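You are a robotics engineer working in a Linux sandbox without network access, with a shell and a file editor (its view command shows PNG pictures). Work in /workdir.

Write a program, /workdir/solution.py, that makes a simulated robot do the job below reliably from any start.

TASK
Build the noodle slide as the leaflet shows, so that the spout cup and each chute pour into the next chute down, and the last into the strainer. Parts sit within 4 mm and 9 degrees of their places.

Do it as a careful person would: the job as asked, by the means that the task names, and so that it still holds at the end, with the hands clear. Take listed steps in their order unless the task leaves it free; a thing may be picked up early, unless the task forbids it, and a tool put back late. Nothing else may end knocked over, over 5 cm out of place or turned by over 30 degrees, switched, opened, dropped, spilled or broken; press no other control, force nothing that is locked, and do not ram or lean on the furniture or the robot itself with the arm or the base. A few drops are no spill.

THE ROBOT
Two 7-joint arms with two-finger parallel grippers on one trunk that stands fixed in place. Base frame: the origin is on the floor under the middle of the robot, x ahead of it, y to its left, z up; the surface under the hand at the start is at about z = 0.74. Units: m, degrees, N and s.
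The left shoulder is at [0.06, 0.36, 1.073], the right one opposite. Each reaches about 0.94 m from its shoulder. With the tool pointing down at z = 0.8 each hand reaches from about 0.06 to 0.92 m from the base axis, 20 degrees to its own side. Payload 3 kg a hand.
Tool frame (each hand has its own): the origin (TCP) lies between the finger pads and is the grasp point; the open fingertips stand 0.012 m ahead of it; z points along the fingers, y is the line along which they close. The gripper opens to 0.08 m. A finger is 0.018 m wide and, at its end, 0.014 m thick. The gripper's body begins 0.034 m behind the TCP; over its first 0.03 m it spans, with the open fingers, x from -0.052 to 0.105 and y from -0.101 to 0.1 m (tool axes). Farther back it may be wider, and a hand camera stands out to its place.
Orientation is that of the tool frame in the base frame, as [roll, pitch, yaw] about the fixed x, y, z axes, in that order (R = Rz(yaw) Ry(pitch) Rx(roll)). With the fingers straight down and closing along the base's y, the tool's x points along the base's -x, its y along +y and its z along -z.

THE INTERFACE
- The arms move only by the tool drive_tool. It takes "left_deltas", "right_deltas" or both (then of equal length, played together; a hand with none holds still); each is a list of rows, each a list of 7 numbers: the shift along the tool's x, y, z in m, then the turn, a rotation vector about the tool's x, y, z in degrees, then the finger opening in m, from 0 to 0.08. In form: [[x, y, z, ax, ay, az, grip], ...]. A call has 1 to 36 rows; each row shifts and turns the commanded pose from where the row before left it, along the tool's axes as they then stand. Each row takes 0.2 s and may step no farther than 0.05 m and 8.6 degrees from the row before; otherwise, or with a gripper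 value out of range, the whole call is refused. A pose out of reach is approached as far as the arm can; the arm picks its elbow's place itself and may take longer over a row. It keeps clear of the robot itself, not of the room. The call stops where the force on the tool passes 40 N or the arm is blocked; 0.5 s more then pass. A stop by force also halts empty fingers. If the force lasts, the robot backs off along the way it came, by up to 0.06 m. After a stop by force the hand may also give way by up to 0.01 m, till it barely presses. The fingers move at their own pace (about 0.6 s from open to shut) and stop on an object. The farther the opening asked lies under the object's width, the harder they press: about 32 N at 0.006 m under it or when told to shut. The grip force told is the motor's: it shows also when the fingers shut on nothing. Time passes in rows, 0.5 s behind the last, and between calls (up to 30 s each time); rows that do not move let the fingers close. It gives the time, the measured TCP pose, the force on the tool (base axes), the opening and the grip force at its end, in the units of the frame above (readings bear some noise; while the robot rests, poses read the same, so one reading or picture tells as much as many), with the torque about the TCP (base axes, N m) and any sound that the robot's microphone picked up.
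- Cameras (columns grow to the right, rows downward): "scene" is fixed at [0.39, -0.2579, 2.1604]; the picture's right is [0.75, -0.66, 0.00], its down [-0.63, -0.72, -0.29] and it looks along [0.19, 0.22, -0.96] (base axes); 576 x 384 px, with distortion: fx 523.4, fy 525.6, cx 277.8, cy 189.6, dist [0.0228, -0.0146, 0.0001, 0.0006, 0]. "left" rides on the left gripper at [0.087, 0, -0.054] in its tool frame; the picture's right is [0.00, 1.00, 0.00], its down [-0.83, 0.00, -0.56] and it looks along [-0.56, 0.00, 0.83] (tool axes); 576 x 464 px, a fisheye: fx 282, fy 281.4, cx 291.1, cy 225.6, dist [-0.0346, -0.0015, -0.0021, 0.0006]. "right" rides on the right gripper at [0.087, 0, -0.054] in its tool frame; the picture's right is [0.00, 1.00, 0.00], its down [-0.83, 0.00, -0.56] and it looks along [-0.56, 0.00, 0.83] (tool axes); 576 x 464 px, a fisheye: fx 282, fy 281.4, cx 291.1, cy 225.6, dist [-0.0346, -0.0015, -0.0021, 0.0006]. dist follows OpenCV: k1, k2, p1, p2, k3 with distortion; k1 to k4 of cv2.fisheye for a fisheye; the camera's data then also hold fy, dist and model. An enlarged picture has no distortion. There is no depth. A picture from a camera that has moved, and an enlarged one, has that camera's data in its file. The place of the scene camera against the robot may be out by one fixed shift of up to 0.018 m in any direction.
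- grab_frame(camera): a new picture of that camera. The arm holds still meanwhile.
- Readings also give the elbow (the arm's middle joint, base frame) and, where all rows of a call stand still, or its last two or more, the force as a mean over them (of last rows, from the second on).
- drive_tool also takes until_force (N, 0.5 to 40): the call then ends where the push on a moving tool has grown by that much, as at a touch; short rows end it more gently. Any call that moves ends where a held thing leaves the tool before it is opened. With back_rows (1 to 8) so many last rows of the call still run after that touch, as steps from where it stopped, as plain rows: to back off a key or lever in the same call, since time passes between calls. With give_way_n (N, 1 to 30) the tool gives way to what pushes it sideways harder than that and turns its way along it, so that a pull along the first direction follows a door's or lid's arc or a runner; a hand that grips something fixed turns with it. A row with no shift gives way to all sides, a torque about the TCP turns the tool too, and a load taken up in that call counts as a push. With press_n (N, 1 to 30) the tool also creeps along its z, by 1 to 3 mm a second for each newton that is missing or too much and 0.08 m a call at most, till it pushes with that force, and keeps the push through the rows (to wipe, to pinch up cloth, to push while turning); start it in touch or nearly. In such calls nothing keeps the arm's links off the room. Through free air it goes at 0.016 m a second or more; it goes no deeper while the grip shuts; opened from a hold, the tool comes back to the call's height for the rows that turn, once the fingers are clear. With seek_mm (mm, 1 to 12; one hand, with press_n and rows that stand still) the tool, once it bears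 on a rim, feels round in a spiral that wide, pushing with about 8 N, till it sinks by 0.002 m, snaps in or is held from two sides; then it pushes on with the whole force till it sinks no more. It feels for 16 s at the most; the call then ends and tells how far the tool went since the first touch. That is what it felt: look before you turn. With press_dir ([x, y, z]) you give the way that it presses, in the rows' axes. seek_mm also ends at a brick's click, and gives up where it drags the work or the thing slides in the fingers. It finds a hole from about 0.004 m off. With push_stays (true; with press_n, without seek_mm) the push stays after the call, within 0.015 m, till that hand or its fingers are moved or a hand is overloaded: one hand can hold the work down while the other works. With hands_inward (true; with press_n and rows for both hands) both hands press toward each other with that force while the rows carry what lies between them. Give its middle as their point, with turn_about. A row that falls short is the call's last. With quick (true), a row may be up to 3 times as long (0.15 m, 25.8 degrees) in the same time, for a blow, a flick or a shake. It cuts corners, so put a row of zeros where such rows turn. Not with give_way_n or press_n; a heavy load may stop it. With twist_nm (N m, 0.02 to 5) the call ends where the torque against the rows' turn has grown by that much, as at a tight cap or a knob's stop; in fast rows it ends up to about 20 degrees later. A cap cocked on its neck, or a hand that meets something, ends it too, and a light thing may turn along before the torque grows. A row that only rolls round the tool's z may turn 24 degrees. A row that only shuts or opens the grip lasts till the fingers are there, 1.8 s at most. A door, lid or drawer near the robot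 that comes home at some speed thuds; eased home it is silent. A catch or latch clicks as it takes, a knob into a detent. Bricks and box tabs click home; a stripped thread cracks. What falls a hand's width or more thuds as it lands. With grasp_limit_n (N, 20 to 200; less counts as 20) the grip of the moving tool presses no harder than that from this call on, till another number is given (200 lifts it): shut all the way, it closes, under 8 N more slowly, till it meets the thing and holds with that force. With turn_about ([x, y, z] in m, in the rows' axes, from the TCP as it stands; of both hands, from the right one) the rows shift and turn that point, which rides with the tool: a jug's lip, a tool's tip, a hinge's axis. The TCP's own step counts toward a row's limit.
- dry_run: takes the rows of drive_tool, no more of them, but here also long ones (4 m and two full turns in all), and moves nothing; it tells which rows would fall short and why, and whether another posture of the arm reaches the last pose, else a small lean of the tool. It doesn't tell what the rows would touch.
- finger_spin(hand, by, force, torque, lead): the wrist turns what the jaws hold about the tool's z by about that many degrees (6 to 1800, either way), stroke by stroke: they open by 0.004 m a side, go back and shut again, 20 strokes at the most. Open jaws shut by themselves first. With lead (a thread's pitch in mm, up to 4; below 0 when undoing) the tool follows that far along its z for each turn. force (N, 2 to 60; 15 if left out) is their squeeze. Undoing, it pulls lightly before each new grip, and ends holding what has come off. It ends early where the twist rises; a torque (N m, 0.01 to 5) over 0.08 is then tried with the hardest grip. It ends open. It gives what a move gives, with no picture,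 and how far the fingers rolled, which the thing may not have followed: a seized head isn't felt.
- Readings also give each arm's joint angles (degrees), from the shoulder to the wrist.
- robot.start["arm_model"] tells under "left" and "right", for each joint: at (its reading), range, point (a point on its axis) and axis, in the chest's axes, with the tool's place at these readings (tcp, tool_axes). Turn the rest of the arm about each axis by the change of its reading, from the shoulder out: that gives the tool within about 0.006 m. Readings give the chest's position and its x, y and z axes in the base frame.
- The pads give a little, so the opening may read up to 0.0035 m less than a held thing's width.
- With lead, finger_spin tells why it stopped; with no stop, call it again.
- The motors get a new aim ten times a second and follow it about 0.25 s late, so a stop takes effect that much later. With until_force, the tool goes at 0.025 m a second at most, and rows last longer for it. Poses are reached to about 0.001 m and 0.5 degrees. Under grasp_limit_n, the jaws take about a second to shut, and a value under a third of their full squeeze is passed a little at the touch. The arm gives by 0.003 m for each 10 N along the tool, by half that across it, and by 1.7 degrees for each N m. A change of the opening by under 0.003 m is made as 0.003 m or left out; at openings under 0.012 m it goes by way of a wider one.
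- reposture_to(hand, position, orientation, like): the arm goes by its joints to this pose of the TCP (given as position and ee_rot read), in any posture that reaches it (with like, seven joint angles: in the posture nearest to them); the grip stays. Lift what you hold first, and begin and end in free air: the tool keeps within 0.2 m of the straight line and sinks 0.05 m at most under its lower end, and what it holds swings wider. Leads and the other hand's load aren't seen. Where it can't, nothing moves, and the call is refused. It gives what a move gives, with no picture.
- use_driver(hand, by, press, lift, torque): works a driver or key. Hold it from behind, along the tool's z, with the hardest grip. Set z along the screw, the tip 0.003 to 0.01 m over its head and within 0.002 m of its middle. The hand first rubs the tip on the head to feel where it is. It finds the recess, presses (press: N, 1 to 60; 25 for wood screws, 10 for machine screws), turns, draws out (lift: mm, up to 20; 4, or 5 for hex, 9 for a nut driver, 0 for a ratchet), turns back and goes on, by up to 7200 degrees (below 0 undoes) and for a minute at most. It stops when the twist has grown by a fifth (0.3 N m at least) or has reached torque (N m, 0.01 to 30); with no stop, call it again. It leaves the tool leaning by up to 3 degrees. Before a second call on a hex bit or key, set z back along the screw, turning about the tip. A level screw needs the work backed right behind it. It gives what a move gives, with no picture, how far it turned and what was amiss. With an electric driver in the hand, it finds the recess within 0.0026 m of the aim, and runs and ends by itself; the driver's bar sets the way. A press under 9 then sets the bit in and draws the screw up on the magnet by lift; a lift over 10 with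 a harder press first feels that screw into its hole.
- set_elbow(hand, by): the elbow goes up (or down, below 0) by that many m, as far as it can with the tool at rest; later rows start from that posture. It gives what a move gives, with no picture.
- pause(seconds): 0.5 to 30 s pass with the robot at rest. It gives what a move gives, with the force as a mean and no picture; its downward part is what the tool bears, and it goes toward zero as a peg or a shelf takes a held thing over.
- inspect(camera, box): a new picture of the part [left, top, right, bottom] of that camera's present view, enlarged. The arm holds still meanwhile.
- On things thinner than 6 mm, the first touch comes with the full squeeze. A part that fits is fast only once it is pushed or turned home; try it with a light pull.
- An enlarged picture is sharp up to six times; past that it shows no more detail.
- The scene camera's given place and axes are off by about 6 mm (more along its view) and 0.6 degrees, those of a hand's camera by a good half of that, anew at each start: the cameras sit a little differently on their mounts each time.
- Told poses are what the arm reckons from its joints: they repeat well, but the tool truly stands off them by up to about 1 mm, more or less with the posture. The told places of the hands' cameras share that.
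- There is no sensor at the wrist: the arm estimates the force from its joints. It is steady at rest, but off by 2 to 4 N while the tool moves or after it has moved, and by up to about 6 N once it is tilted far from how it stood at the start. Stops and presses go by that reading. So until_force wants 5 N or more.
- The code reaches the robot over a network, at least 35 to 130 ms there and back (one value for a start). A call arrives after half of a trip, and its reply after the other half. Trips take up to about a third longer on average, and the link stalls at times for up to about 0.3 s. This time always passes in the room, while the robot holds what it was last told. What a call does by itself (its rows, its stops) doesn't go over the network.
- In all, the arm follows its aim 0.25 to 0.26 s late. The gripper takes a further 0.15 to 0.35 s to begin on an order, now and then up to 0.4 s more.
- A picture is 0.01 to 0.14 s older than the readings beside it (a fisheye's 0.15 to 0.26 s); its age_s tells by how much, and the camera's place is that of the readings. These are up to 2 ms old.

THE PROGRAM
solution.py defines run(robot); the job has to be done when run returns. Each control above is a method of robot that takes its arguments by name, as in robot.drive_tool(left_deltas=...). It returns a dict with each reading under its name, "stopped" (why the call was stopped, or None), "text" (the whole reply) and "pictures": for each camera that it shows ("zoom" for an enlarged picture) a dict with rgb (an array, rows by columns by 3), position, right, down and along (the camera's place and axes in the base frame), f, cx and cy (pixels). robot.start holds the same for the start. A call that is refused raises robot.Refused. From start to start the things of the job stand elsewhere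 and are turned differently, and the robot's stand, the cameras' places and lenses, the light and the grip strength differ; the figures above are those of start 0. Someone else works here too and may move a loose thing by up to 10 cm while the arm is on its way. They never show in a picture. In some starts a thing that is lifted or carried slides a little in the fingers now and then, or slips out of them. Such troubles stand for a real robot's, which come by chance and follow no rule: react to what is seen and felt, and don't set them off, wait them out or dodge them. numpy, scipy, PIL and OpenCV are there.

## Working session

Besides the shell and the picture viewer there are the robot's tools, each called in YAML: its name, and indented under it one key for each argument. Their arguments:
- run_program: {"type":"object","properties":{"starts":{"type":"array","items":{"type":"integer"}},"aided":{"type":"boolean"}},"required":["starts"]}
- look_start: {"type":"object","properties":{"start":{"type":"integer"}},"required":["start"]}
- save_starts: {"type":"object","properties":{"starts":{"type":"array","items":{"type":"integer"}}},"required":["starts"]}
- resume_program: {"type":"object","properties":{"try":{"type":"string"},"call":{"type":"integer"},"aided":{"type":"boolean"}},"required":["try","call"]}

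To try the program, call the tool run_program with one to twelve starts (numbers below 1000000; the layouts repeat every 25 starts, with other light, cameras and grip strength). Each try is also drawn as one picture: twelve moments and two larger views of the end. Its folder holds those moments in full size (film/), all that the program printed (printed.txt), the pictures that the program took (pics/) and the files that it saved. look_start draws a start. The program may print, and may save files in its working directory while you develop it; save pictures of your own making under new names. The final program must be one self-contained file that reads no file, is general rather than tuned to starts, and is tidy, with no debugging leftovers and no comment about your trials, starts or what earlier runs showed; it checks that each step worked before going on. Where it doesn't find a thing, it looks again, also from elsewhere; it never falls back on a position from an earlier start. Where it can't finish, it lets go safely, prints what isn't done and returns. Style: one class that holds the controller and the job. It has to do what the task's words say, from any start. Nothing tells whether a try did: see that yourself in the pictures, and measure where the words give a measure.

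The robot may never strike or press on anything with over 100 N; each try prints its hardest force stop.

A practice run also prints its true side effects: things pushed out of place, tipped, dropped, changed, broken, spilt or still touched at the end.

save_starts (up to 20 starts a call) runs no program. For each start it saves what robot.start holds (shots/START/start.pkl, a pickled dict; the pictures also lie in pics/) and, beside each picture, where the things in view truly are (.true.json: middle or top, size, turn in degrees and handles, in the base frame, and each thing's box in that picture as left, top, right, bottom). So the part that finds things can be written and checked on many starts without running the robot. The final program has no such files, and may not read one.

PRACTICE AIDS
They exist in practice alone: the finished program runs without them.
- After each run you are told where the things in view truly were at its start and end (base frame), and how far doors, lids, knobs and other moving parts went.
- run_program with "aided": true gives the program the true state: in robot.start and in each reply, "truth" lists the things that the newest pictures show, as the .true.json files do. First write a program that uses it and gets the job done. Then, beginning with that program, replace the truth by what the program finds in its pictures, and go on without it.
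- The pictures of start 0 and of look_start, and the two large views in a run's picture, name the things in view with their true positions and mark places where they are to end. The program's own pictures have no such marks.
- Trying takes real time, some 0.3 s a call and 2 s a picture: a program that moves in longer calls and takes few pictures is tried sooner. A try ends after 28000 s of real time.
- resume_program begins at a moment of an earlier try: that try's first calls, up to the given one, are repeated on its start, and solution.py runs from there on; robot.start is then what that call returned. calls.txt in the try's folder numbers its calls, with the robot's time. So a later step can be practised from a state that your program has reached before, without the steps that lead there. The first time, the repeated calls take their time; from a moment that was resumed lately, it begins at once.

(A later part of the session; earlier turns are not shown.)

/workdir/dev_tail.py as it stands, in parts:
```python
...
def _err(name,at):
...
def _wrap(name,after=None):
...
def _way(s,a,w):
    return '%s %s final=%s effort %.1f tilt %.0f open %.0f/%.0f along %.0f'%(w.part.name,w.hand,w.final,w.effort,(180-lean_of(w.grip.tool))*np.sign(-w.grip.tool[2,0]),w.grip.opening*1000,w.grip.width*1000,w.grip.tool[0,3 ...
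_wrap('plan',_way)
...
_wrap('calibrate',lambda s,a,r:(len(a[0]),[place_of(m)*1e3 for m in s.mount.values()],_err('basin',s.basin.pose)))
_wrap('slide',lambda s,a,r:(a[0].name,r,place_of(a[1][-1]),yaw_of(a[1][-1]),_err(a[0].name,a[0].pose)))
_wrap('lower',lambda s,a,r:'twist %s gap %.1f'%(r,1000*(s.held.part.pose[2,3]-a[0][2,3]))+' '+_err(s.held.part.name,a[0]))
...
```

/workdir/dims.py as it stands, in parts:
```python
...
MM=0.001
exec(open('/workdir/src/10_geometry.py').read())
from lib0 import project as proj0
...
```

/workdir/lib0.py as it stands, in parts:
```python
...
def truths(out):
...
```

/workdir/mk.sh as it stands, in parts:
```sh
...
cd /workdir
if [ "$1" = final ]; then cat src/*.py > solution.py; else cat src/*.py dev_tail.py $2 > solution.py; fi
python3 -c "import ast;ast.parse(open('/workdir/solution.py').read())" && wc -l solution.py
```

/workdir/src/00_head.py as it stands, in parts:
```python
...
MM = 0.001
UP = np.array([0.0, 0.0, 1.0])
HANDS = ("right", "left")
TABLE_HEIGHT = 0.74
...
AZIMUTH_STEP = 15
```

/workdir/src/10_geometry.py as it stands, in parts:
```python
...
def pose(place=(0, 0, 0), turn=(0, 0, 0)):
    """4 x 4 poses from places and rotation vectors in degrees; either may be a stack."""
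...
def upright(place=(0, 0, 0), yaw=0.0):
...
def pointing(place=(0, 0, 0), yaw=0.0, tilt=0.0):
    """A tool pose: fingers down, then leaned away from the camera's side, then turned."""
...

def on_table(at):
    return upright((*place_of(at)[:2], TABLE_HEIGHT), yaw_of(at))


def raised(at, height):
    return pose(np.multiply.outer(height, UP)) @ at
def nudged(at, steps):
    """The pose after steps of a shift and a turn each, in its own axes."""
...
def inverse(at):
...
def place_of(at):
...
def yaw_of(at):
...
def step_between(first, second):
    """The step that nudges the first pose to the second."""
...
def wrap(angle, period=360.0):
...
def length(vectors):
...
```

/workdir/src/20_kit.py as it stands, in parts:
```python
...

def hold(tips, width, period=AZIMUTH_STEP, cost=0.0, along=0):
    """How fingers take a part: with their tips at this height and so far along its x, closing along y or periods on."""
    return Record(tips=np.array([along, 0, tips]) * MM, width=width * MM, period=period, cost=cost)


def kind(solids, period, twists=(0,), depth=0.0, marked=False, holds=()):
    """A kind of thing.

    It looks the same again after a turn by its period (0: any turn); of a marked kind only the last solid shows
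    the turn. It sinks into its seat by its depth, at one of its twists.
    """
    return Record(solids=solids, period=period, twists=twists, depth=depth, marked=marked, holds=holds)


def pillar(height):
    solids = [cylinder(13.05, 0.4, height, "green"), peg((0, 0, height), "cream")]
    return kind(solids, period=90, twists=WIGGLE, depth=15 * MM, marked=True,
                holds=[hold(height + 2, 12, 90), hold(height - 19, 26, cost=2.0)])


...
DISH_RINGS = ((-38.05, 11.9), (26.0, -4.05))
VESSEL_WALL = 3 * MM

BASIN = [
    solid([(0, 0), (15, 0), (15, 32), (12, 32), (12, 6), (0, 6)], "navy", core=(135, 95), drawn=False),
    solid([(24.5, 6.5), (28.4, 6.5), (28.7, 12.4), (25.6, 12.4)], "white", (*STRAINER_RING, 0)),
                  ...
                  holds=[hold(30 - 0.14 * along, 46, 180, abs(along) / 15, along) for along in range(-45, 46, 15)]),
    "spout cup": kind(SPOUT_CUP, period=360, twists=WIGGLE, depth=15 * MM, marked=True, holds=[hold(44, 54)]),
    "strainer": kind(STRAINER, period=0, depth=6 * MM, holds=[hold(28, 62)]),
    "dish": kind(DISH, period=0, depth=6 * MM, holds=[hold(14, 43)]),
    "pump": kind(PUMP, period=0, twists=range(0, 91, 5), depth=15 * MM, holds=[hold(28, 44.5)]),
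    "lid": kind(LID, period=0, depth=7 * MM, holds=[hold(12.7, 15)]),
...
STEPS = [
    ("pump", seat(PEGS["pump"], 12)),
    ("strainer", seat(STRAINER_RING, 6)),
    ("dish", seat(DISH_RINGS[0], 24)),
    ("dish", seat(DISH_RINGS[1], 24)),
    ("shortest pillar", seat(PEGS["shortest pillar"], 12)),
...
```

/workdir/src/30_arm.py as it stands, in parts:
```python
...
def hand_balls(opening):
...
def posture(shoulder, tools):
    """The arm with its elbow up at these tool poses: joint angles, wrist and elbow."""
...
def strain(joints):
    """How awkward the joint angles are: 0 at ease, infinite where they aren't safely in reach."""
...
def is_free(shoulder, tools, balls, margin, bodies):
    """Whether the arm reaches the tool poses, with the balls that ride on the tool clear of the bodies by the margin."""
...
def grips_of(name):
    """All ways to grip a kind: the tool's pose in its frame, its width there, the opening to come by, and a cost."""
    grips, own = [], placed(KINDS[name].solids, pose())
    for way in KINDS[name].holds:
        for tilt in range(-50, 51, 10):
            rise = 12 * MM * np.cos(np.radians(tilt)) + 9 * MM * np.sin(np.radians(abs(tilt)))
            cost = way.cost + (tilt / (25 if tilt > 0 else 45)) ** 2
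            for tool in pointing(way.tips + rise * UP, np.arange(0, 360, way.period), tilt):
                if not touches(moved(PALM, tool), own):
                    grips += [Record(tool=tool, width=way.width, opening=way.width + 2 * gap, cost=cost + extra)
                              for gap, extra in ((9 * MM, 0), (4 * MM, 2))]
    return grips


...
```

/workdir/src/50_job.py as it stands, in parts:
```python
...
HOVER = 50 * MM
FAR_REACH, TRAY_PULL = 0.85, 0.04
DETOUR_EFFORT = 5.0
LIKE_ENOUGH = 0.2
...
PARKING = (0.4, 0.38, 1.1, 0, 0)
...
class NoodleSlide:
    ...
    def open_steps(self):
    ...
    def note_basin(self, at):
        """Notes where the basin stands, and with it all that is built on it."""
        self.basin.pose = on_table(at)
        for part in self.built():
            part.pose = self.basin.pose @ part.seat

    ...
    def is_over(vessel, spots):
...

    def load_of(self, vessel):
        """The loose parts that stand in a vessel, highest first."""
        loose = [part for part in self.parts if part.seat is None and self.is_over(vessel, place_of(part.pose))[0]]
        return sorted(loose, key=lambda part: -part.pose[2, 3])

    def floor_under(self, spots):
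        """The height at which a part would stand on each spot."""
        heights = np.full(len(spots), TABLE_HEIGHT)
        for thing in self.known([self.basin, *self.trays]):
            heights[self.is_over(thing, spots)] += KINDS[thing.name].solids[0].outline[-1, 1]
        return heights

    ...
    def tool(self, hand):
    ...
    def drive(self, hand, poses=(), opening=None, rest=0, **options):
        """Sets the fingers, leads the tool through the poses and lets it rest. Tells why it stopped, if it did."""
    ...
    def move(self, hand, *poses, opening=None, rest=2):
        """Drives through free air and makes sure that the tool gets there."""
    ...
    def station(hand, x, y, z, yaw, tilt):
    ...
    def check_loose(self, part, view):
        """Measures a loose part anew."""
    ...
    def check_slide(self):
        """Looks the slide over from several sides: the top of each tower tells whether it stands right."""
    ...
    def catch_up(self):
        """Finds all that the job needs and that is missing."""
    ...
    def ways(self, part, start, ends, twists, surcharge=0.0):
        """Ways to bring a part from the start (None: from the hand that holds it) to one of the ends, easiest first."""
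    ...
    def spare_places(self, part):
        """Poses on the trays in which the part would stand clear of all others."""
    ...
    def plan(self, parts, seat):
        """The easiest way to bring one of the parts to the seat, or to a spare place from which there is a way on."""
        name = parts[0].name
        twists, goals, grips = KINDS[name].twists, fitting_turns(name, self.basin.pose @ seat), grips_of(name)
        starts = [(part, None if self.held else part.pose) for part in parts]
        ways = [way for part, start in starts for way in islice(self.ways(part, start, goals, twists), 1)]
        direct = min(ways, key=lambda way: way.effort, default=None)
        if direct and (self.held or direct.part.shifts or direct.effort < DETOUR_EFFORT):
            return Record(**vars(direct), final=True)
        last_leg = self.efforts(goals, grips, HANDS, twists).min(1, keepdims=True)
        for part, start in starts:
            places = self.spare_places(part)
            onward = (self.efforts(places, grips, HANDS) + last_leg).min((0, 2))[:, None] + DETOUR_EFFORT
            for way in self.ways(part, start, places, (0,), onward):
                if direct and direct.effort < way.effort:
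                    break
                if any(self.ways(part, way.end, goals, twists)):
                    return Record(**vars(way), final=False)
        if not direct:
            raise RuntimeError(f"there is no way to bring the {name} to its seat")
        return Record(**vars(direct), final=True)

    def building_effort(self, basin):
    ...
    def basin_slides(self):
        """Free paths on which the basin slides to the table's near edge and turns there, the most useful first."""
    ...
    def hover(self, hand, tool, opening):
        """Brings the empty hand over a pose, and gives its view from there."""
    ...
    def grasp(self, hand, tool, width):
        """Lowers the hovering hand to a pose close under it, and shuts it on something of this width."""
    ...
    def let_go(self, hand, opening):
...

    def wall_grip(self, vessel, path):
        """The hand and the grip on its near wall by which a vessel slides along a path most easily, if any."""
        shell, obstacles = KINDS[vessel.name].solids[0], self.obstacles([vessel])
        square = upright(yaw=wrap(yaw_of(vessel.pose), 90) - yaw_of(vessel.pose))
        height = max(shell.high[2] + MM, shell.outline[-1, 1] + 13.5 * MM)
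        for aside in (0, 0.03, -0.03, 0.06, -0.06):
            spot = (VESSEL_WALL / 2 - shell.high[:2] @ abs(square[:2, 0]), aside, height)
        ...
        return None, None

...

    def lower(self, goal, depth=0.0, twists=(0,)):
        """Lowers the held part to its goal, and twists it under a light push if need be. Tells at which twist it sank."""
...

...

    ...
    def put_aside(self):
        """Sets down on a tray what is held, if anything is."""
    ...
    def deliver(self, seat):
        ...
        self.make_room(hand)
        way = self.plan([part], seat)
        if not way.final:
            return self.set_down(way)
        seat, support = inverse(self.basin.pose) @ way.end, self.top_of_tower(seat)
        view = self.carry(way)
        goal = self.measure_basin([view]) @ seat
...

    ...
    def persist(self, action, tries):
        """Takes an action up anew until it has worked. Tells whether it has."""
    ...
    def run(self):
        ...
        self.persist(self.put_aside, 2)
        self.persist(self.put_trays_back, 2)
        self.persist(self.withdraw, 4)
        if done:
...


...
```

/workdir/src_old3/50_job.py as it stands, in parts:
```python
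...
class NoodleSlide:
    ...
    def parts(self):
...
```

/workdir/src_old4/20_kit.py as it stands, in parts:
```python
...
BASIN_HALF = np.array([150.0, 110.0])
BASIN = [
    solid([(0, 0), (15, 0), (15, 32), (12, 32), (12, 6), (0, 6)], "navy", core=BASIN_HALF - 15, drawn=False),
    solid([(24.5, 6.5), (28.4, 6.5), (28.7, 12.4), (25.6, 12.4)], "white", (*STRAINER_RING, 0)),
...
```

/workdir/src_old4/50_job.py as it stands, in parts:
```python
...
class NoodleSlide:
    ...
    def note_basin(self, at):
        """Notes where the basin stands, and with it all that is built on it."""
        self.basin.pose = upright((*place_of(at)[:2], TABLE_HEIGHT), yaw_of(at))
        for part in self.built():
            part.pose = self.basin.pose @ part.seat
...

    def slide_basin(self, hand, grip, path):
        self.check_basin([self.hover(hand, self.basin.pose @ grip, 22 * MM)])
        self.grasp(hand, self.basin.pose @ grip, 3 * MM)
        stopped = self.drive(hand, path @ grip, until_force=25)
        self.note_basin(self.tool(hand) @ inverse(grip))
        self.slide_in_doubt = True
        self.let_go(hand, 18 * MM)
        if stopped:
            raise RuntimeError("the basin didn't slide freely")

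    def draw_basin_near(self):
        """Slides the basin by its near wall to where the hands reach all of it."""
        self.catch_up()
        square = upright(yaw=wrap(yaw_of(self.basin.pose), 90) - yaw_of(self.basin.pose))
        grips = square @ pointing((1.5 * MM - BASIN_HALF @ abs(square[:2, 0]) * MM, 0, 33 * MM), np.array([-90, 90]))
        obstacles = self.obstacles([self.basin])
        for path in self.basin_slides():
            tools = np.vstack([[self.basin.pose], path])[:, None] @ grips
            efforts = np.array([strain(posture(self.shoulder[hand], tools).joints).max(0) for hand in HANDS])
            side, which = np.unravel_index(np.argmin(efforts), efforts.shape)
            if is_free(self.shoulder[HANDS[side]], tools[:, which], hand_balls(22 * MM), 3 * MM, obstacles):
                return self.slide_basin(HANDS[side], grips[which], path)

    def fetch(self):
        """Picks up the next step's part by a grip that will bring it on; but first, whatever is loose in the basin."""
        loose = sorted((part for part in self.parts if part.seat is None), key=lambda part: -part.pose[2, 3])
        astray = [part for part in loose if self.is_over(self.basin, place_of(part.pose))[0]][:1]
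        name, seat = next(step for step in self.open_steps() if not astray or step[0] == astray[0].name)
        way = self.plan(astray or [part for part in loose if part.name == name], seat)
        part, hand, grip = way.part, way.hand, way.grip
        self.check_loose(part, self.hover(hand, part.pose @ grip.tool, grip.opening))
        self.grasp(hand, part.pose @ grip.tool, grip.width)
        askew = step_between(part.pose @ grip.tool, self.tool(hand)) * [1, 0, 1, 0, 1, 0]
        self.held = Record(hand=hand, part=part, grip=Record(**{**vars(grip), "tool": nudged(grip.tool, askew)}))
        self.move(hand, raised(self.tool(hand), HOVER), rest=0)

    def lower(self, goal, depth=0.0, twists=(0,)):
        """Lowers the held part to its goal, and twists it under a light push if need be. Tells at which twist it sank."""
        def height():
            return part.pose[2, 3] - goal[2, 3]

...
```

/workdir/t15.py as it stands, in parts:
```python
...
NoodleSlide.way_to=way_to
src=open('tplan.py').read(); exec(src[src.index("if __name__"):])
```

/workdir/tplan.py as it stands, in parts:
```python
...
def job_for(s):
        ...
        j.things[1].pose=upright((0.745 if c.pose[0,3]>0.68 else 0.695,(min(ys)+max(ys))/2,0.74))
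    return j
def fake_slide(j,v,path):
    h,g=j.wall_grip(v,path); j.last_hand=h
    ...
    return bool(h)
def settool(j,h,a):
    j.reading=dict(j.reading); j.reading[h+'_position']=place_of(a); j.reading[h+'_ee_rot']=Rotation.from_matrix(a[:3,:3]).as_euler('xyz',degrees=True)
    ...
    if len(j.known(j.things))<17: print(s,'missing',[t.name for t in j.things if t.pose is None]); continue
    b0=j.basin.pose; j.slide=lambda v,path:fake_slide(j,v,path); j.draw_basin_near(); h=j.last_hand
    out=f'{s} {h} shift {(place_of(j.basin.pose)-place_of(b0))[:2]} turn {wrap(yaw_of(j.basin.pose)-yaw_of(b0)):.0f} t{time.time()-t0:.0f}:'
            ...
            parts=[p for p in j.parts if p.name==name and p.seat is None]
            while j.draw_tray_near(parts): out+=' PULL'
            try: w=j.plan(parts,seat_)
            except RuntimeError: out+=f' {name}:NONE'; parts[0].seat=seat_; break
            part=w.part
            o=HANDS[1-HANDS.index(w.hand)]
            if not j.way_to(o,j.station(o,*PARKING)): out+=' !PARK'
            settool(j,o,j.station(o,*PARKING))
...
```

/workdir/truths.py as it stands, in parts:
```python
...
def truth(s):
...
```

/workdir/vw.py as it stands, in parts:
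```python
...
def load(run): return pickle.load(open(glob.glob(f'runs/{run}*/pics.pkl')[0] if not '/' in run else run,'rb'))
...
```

```bash
cd /workdir && cat > t20.py <<'E'
from tplan import *
for s in (6,10,11,18,20,21):
    j=job_for(s)
    print(s,[(t.name,place_of(t.pose),yaw_of(t.pose)) for t in j.trays],[(p.name,place_of(p.pose)[:2],[bool(j.is_over(t,place_of(p.pose))[0]) for t in j.trays]) for p in j.parts if p.name in('pump','spout cup')])
    for t in j.trays: print('  ',t.name,j.wall_grip(t,pose([(-0.04,0,0)])@t.pose)[0])
j=job_for(1); print(place_of(j.basin.pose),yaw_of(j.basin.pose)); P=j.basin_slides(); print(len(P),[(place_of(p[-1]),j.wall_grip(j.basin,p)[0]) for p in P[:5]]); print([(t.name,place_of(t.pose),yaw_of(t.pose)) for t in j.trays])
E
python3 t20.py
```

```text
6 [('blue tray', array([ 0.74, -0.38,  0.74]), np.float64(0.0)), ('cream tray', array([0.71, 0.29, 0.74]), np.float64(0.0))] [('spout cup', array([ 0.93, -0.36]), [False, False]), ('pump', array([ 0.94, -0.44]), [False, False])]
   blue tray right
   cream tray None
10 [('blue tray', array([ 0.74, -0.44,  0.74]), np.float64(0.0)), ('cream tray', array([0.71, 0.21, 0.74]), np.float64(1.0))] [('spout cup', array([ 0.86, -0.43]), [True, False]), ('pump', array([ 0.93, -0.51]), [False, False])]
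   blue tray right
   cream tray None
11 [('blue tray', array([ 0.74, -0.37,  0.74]), np.float64(0.0)), ('cream tray', array([0.71, 0.25, 0.74]), np.float64(-3.0000000000000004))] [('spout cup', array([ 0.93, -0.31]), [False, False]), ('pump', array([ 0.92, -0.46]), [False, False])]
   blue tray right
   cream tray None
18 [('blue tray', array([ 0.74, -0.32,  0.74]), np.float64(0.0)), ('cream tray', array([0.7 , 0.34, 0.74]), np.float64(-1.0))] [('spout cup', array([ 0.95, -0.26]), [False, False]), ('pump', array([ 0.81, -0.27]), [True, False])]
   blue tray right
   cream tray None
20 [('blue tray', array([ 0.74, -0.37,  0.74]), np.float64(0.0)), ('cream tray', array([0.7 , 0.26, 0.74]), np.float64(2.0))] [('spout cup', array([ 0.91, -0.28]), [False, False]), ('pump', array([ 0.81, -0.42]), [True, False])]
   blue tray right
   cream tray left
21 [('blue tray', array([ 0.74, -0.27,  0.74]), np.float64(0.0)), ('cream tray', array([0.7 , 0.35, 0.74]), np.float64(0.0))] [('spout cup', array([ 0.91, -0.21]), [False, False]), ('pump', array([ 0.86, -0.35]), [True, False])]
   blue tray right
   cream tray None
[0.76 0.06 0.74] -91.0
0 []
[('blue tray', array([ 0.69, -0.2 ,  0.74]), np.float64(0.0)), ('cream tray', array([0.65, 0.42, 0.74]), np.float64(-5.0))]
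```

```bash
cd /workdir && python3 - <<'E'
import truths,pickle,glob
for s in range(25):
    t=truths.truth(s)
    print(s,[(x['name'][:6],x['centre'][:2],x['foot_top_z'][0]) for x in t if x['name'] in('blue tray','spout cup','water pump') and 'centre' in x])
for r in ('021_start6','021_start10','021_start18'):
    P=pickle.load(open(f'runs/{r}/pics.pkl','rb'))
    for p in P[:3]:
        x=[x for x in p['truth'] if x['name']=='blue tray']
        if x: print(r,x); break
E
```

```text
0 [('spout ', [0.802, -0.202], 0.744), ('water ', [0.804, -0.319], 0.744), ('blue t', [0.695, -0.27], 0.74)]
1 [('spout ', [0.88, -0.243], 0.74), ('water ', [0.793, -0.251], 0.744)]
2 [('spout ', [0.819, -0.221], 0.744), ('water ', [0.816, -0.342], 0.744), ('blue t', [0.695, -0.27], 0.74)]
3 [('spout ', [0.853, -0.244], 0.744), ('water ', [0.811, -0.351], 0.744), ('blue t', [0.744, -0.268], 0.74)]
4 [('spout ', [0.798, -0.324], 0.744), ('water ', [0.769, -0.454], 0.744), ('blue t', [0.695, -0.37], 0.74)]
5 [('spout ', [0.833, -0.367], 0.744), ('water ', [0.774, -0.486], 0.744), ('blue t', [0.695, -0.42], 0.74)]
6 [('spout ', [0.934, -0.348], 0.74), ('water ', [0.939, -0.443], 0.74)]
7 [('spout ', [0.886, -0.209], 0.74), ('water ', [0.761, -0.189], 0.744), ('blue t', [0.695, -0.22], 0.74)]
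8 [('spout ', [0.874, -0.342], 0.74), ('water ', [0.768, -0.358], 0.744), ('blue t', [0.693, -0.316], 0.74)]
9 [('spout ', [0.898, -0.274], 0.74), ('water ', [0.885, -0.358], 0.74), ('blue t', [0.695, -0.27], 0.74)]
10 [('spout ', [0.85, -0.424], 0.744), ('water ', [0.934, -0.513], 0.74)]
11 [('spout ', [0.932, -0.296], 0.74), ('water ', [0.923, -0.463], 0.74), ('blue t', [0.745, -0.37], 0.74)]
12 [('spout ', [0.804, -0.179], 0.744), ('water ', [0.796, -0.275], 0.744), ('blue t', [0.7, -0.238], 0.74)]
13 [('spout ', [0.81, -0.367], 0.744), ('water ', [0.887, -0.514], 0.74), ('blue t', [0.695, -0.42], 0.74)]
14 [('spout ', [0.845, -0.273], 0.744), ('water ', [0.832, -0.373], 0.744), ('blue t', [0.745, -0.32], 0.74)]
15 [('spout ', [0.881, -0.233], 0.74), ('water ', [0.807, -0.347], 0.744), ('blue t', [0.686, -0.281], 0.74)]
16 [('spout ', [0.869, -0.271], 0.74), ('water ', [0.769, -0.38], 0.744), ('blue t', [0.695, -0.32], 0.74)]
17 [('spout ', [0.889, -0.229], 0.74), ('water ', [0.805, -0.353], 0.744), ('blue t', [0.693, -0.274], 0.74)]
18 [('spout ', [0.94, -0.25], 0.74), ('water ', [0.814, -0.267], 0.744), ('blue t', [0.745, -0.32], 0.74)]
19 [('spout ', [0.805, -0.31], 0.744), ('water ', [0.818, -0.403], 0.744), ('blue t', [0.695, -0.331], 0.74)]
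20 [('spout ', [0.925, -0.288], 0.74), ('water ', [0.815, -0.419], 0.744), ('blue t', [0.745, -0.37], 0.74)]
21 [('spout ', [0.911, -0.198], 0.74), ('water ', [0.858, -0.352], 0.744), ('blue t', [0.745, -0.27], 0.74)]
22 [('spout ', [0.817, -0.349], 0.744), ('water ', [0.819, -0.453], 0.744), ('blue t', [0.712, -0.417], 0.74)]
23 [('spout ', [0.862, -0.281], 0.74), ('water ', [0.81, -0.414], 0.744), ('blue t', [0.693, -0.365], 0.74)]
24 [('spout ', [0.794, -0.204], 0.744), ('water ', [0.778, -0.312], 0.744), ('blue t', [0.694, -0.252], 0.74)]
021_start6 [{'name': 'blue tray', 'centre': [0.734, -0.385, 0.747], 'size': [0.22, 0.3, 0.014], 'yaw': -89.0, 'tilt': 0, 'foot_top_z': [0.74, 0.754]}]
021_start10 [{'name': 'blue tray', 'centre': [0.748, -0.412, 0.747], 'size': [0.22, 0.3, 0.014], 'yaw': -106.0, 'tilt': 0, 'foot_top_z': [0.74, 0.754]}]
021_start18 [{'name': 'blue tray', 'centre': [0.745, -0.32, 0.747], 'size': [0.22, 0.3, 0.014], 'yaw': -90.0, 'tilt': 0, 'foot_top_z': [0.74, 0.754]}]
```

look_start:
  start: 6

```text
clock: 0.0
left_position: [0.6556, 0.228, 0.9922]
left_ee_rot: [179.9, 0.0, 180.0]
left_ft_force: [0.0, 0.0, 0.0]
left_moment: [0.0, 0.0, 0.0]
left_gripper_width: 0.08
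left_finger_force: 0.1
left_joint angles: [7.7, 15.2, 5.1, 110.6, -1.7, 54.3, 13.6]
left_elbow: [0.2201, 0.3308, 1.356]
right_position: [0.5395, -0.1945, 1.0565]
right_ee_rot: [-180.0, 0.0, -180.0]
right_ft_force: [0.0, 0.0, 0.0]
right_moment: [0.0, 0.0, 0.0]
right_gripper_width: 0.08
right_finger_force: 0.0
right_joint angles: [13.5, -5.9, 5.4, 127.7, 0.7, 58.2, 18.6]
right_elbow: [0.1061, -0.341, 1.396]
chest position: [-0.0001, -0.0001, 1.073]
chest axes: [[1.0, -0.0004, 0.0], [0.0004, 1.0, 0.0], [0.0, 0.0, 1.0]]
pictures: runs/022_start6/pics/000_scene.png, runs/022_start6/pics/000_right.png, runs/022_start6/pics/000_left.png
```

```bash
cd /workdir && cat > ed.py <<'E'
def sub(path, old, new, count=1):
    s=open(path).read()
    assert s.count(old)>=1, (path, old)
    assert count!=1 or s.count(old)==1, ('many', old)
    open(path,'w').write(s.replace(old,new))
def between(path, first, last, new):
    s=open(path).read(); a=s.index(first); b=s.index(last,a+1)
    open(path,'w').write(s[:a]+new+s[b:])
J='src/50_job.py'; K='src/20_kit.py'; A='src/30_arm.py'; V='src/40_vision.py'; G='src/10_geometry.py'; H='src/00_head.py'
E
python3 - <<'E'
from ed import *
between(J,'    def wall_grip(','    def lower(','''    def slide_basin(self, hand, grip, path):
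        self.slide_in_doubt = True
        self.check_loose(self.basin, self.hover(hand, self.basin.pose @ grip, 22 * MM))
        self.grasp(hand, self.basin.pose @ grip, BASIN_WALL * MM)
        self.drive(hand, path @ grip, until_force=25)
        self.note_basin(self.tool(hand) @ inverse(grip))
        self.let_go(hand, 18 * MM)
        self.check_slide()
        if length(place_of(self.basin.pose) - place_of(path[-1])) > 0.02:
            raise RuntimeError("the basin didn't slide along")

    def draw_basin_near(self):
        """Slides the basin by its near wall to where the hands reach all of it."""
        self.catch_up()
        square = upright(yaw=wrap(yaw_of(self.basin.pose), 90) - yaw_of(self.basin.pose))
        wall = np.array([BASIN_WALL / 2 - BASIN_HALF @ abs(square[:2, 0]), 0, 33]) * MM
        grips, obstacles = square @ pointing(wall, np.array([-90, 90])), self.obstacles([self.basin])
        for path in self.basin_slides():
            tools = np.vstack([[self.basin.pose], path])[:, None] @ grips
            efforts = np.array([strain(posture(self.shoulder[hand], tools).joints).max(0) for hand in HANDS])
            side, which = np.unravel_index(np.argmin(efforts), efforts.shape)
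            if is_free(self.shoulder[HANDS[side]], tools[:, which], hand_balls(22 * MM), 3 * MM, obstacles):
                return self.slide_basin(HANDS[side], grips[which], path)

    def fetch(self):
        """Picks up the next step's part; but first, whatever is loose in the basin or stands in the way."""
        loose = sorted((part for part in self.parts if part.seat is None), key=lambda part: -part.pose[2, 3])
        astray = [part for part in loose if self.is_over(self.basin, place_of(part.pose))[0]][:1]
        name, seat = next(step for step in self.open_steps() if not astray or step[0] == astray[0].name)
        wanted = astray or [part for part in loose if part.name == name]
        way = self.plan(wanted, seat) or self.plan_clearing(wanted[0], loose)
        part, hand, grip = way.part, way.hand, way.grip
        self.check_loose(part, self.hover(hand, part.pose @ grip.tool, grip.opening))
        self.grasp(hand, part.pose @ grip.tool, grip.width)
        askew = step_between(part.pose @ grip.tool, self.tool(hand)) * [1, 0, 1, 0, 1, 0]
        grip = Record(**{**vars(grip), "tool": nudged(grip.tool, askew)})
        self.held = Record(hand=hand, part=part, grip=grip, tries=0)
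        self.move(hand, raised(self.tool(hand), HOVER), rest=0)

''')
between(J,'    def load_of(','    def floor_under(','')
sub(J,'FAR_REACH, TRAY_PULL = 0.85, 0.04\n','')
sub(J,'        self.persist(self.put_trays_back, 2)\n','')
sub(K,'VESSEL_WALL = 3 * MM\n','BASIN_HALF, BASIN_WALL = np.array([150.0, 110.0]), 3\n')
sub(K,'core=(135, 95),','core=BASIN_HALF - 15,')
sub(J,'''        if not direct:
            raise RuntimeError(f"there is no way to bring the {name} to its seat")
        return Record(**vars(direct), final=True)
''','''        return direct and Record(**vars(direct), final=True)

    def plan_clearing(self, part, loose):
        """A way to take a close neighbour away from a part that no hand gets at."""
        def distance(other):
            return length(place_of(other.pose) - place_of(part.pose))

        for other in sorted(loose, key=distance)[1:]:
            if distance(other) < 0.16 and other.shifts < 2:
                for way in self.ways(other, other.pose, self.spare_places(other), (0,)):
                    return way
        raise RuntimeError(f"there is no way to bring the {part.name} to its seat")
''')
sub(J,'''        way = self.plan([part], seat)
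        if not way.final:
''','''        way = self.plan([part], seat)
        if not way:
            return self.put_aside()
        if not way.final:
''')
sub(J,'''        self.basin.pose = on_table(at)
''','''        self.basin.pose = upright((*place_of(at)[:2], TABLE_HEIGHT), yaw_of(at))
''')
sub(G,'''def on_table(at):
    return upright((*place_of(at)[:2], TABLE_HEIGHT), yaw_of(at))


''','')
between(K,'def hold(','def kind(','''def hold(tips, width, period=AZIMUTH_STEP, cost=0.0, along=0, short=0):
    """How fingers take a part, in mm.

    Their tips are at this height and so far along its x, or stop short of there. They close along y, or periods on.
    """
    return Record(tips=np.array([along, 0, tips]) * MM, width=width * MM, period=period, cost=cost, short=short * MM)


''')
sub(K,'holds=[hold(44, 54)]),','\n                      holds=[hold(44, 54), hold(40, 54, cost=4, short=8)]),')
sub(K,'marked=True, \n','marked=True,\n')
sub(K,'depth=15 * MM, holds=[hold(28, 44.5)]),','depth=15 * MM,\n                 holds=[hold(28, 44.5), hold(28, 44.5, cost=4, short=8)]),')
sub(A,'np.arange(0, 360, way.period), tilt):','np.arange(0, 360, way.period), tilt) @ pose(-way.short * UP):')
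sub('dev_tail.py',"_wrap('slide',lambda s,a,r:(a[0].name,r,place_of(a[1][-1]),yaw_of(a[1][-1]),_err(a[0].name,a[0].pose)))","_wrap('slide_basin',lambda s,a,r:(a[0],place_of(a[2][-1]),yaw_of(a[2][-1]),_err('basin',s.basin.pose))); _wrap('plan_clearing',lambda s,a,r:r.part.name)")
sub('dev_tail.py',"    return '%s %s final=","    return w and '%s %s final=")
sub('tplan.py',"b0=j.basin.pose; j.slide=lambda v,path:fake_slide(j,v,path); j.draw_basin_near(); h=j.last_hand","b0=j.basin.pose; j.slide_basin=lambda h,g,path:(j.note_basin(path[-1]),h)[1]; h=j.draw_basin_near()")
between('tplan.py','def fake_slide','def settool(','')
between('tplan.py',"            while j.draw_tray_near","            part=w.part","""            w=j.plan(parts,seat_)
            if not w:
                try: w=j.plan_clearing(parts[0],[p for p in j.parts if p.seat is None]); w.final=False; out+=' CLEAR '+w.part.name
                except RuntimeError: out+=f' {name}:NONE'; parts[0].seat=seat_; break
""")
sub('tplan.py',"    return j\n","    if s in (1,6,10): j.things[1].pose={1:upright((0.695,-0.22,0.74)),6:upright((0.734,-0.385,0.74),1),10:upright((0.748,-0.412,0.74),-16)}[s]\n    return j\n")
E
./mk.sh && (python3 tplan.py 1 6 10 11 > r1.txt & python3 tplan.py 18 20 21 9 > r2.txt; wait; cat r1.txt r2.txt)
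cat > t21.py <<'E'
from tplan import *
# far parts with small errors: is there always a plan?
rng=np.random.default_rng(0)
for s,name in ((6,'pump'),(10,'pump'),(11,'pump'),(18,'spout cup'),(6,'spout cup'),(11,'spout cup')):
    j=job_for(s); j.slide_basin=lambda h,g,path:j.note_basin(path[-1]); j.draw_basin_near()
    for h in HANDS: settool(j,h,j.station(h,*PARKING))
    p=next(t for t in j.parts if t.name==name); p0=p.pose; seat_=next(st for n,st in STEPS if n==name); out=[]
    for dx in (0,0.004,0.008,0.012,0.016,0.02):
        p.pose=pose((dx,0,0))@p0; w=j.plan([p],seat_)
        if not w:
            try: out.append('clear '+j.plan_clearing(p,j.parts).part.name)
            except RuntimeError: out.append('none')
        else: out.append('%.0f%s'%(w.effort,'' if w.final else '*'))
    print(s,name,out,flush=True)
E
python3 t21.py
```

```text
1691 solution.py
1 right shift [-0.13  0.  ] turn 0 t2: spout cup*:r-20/5.2 t10
6 left shift [-0.09 -0.04] turn -90 t3: pump:r-50/10.5 spout cup:r-50/4.6 t10
10 left shift [-0.08  0.04] turn 0 t1: pump*:r-40/12.5 tallest p*:l0/5.2 t11
11 left shift [-0.1  0. ] turn 0 t0: pump:r-40/5.4 chute*:l-10/5.5 spout cup*:r-50/8.2 t12
18 left shift [-0.09 -0.04] turn -60 t3: spout cup:r-50/6.4 t10
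20 left shift [-0.1  0. ] turn 0 t0: chute:l-10/2.8 spout cup:r30/3.4 t5
21 right shift [-0.12 -0.02] turn 0 t0: chute:l0/3.0N@15 spout cup*:r-30/7.6 t7
9 right shift [-0.11  0.  ] turn 0 t0: t5
6 pump ['11', '13', '14', 'clear spout cup', 'clear spout cup', 'clear spout cup']
10 pump ['13*', '16*', '17*', 'clear spout cup', 'clear spout cup', 'clear spout cup']
11 pump ['5', '6', '6', '7', '8', '10']
18 spout cup ['6', '10', '11', 'clear pump', 'clear pump', 'clear pump']
6 spout cup ['5', '5', '7', '8', '9', '12*']
11 spout cup ['clear pump', 'clear pump', 'clear pump', 'clear pump', 'clear pump', 'clear pump']
```

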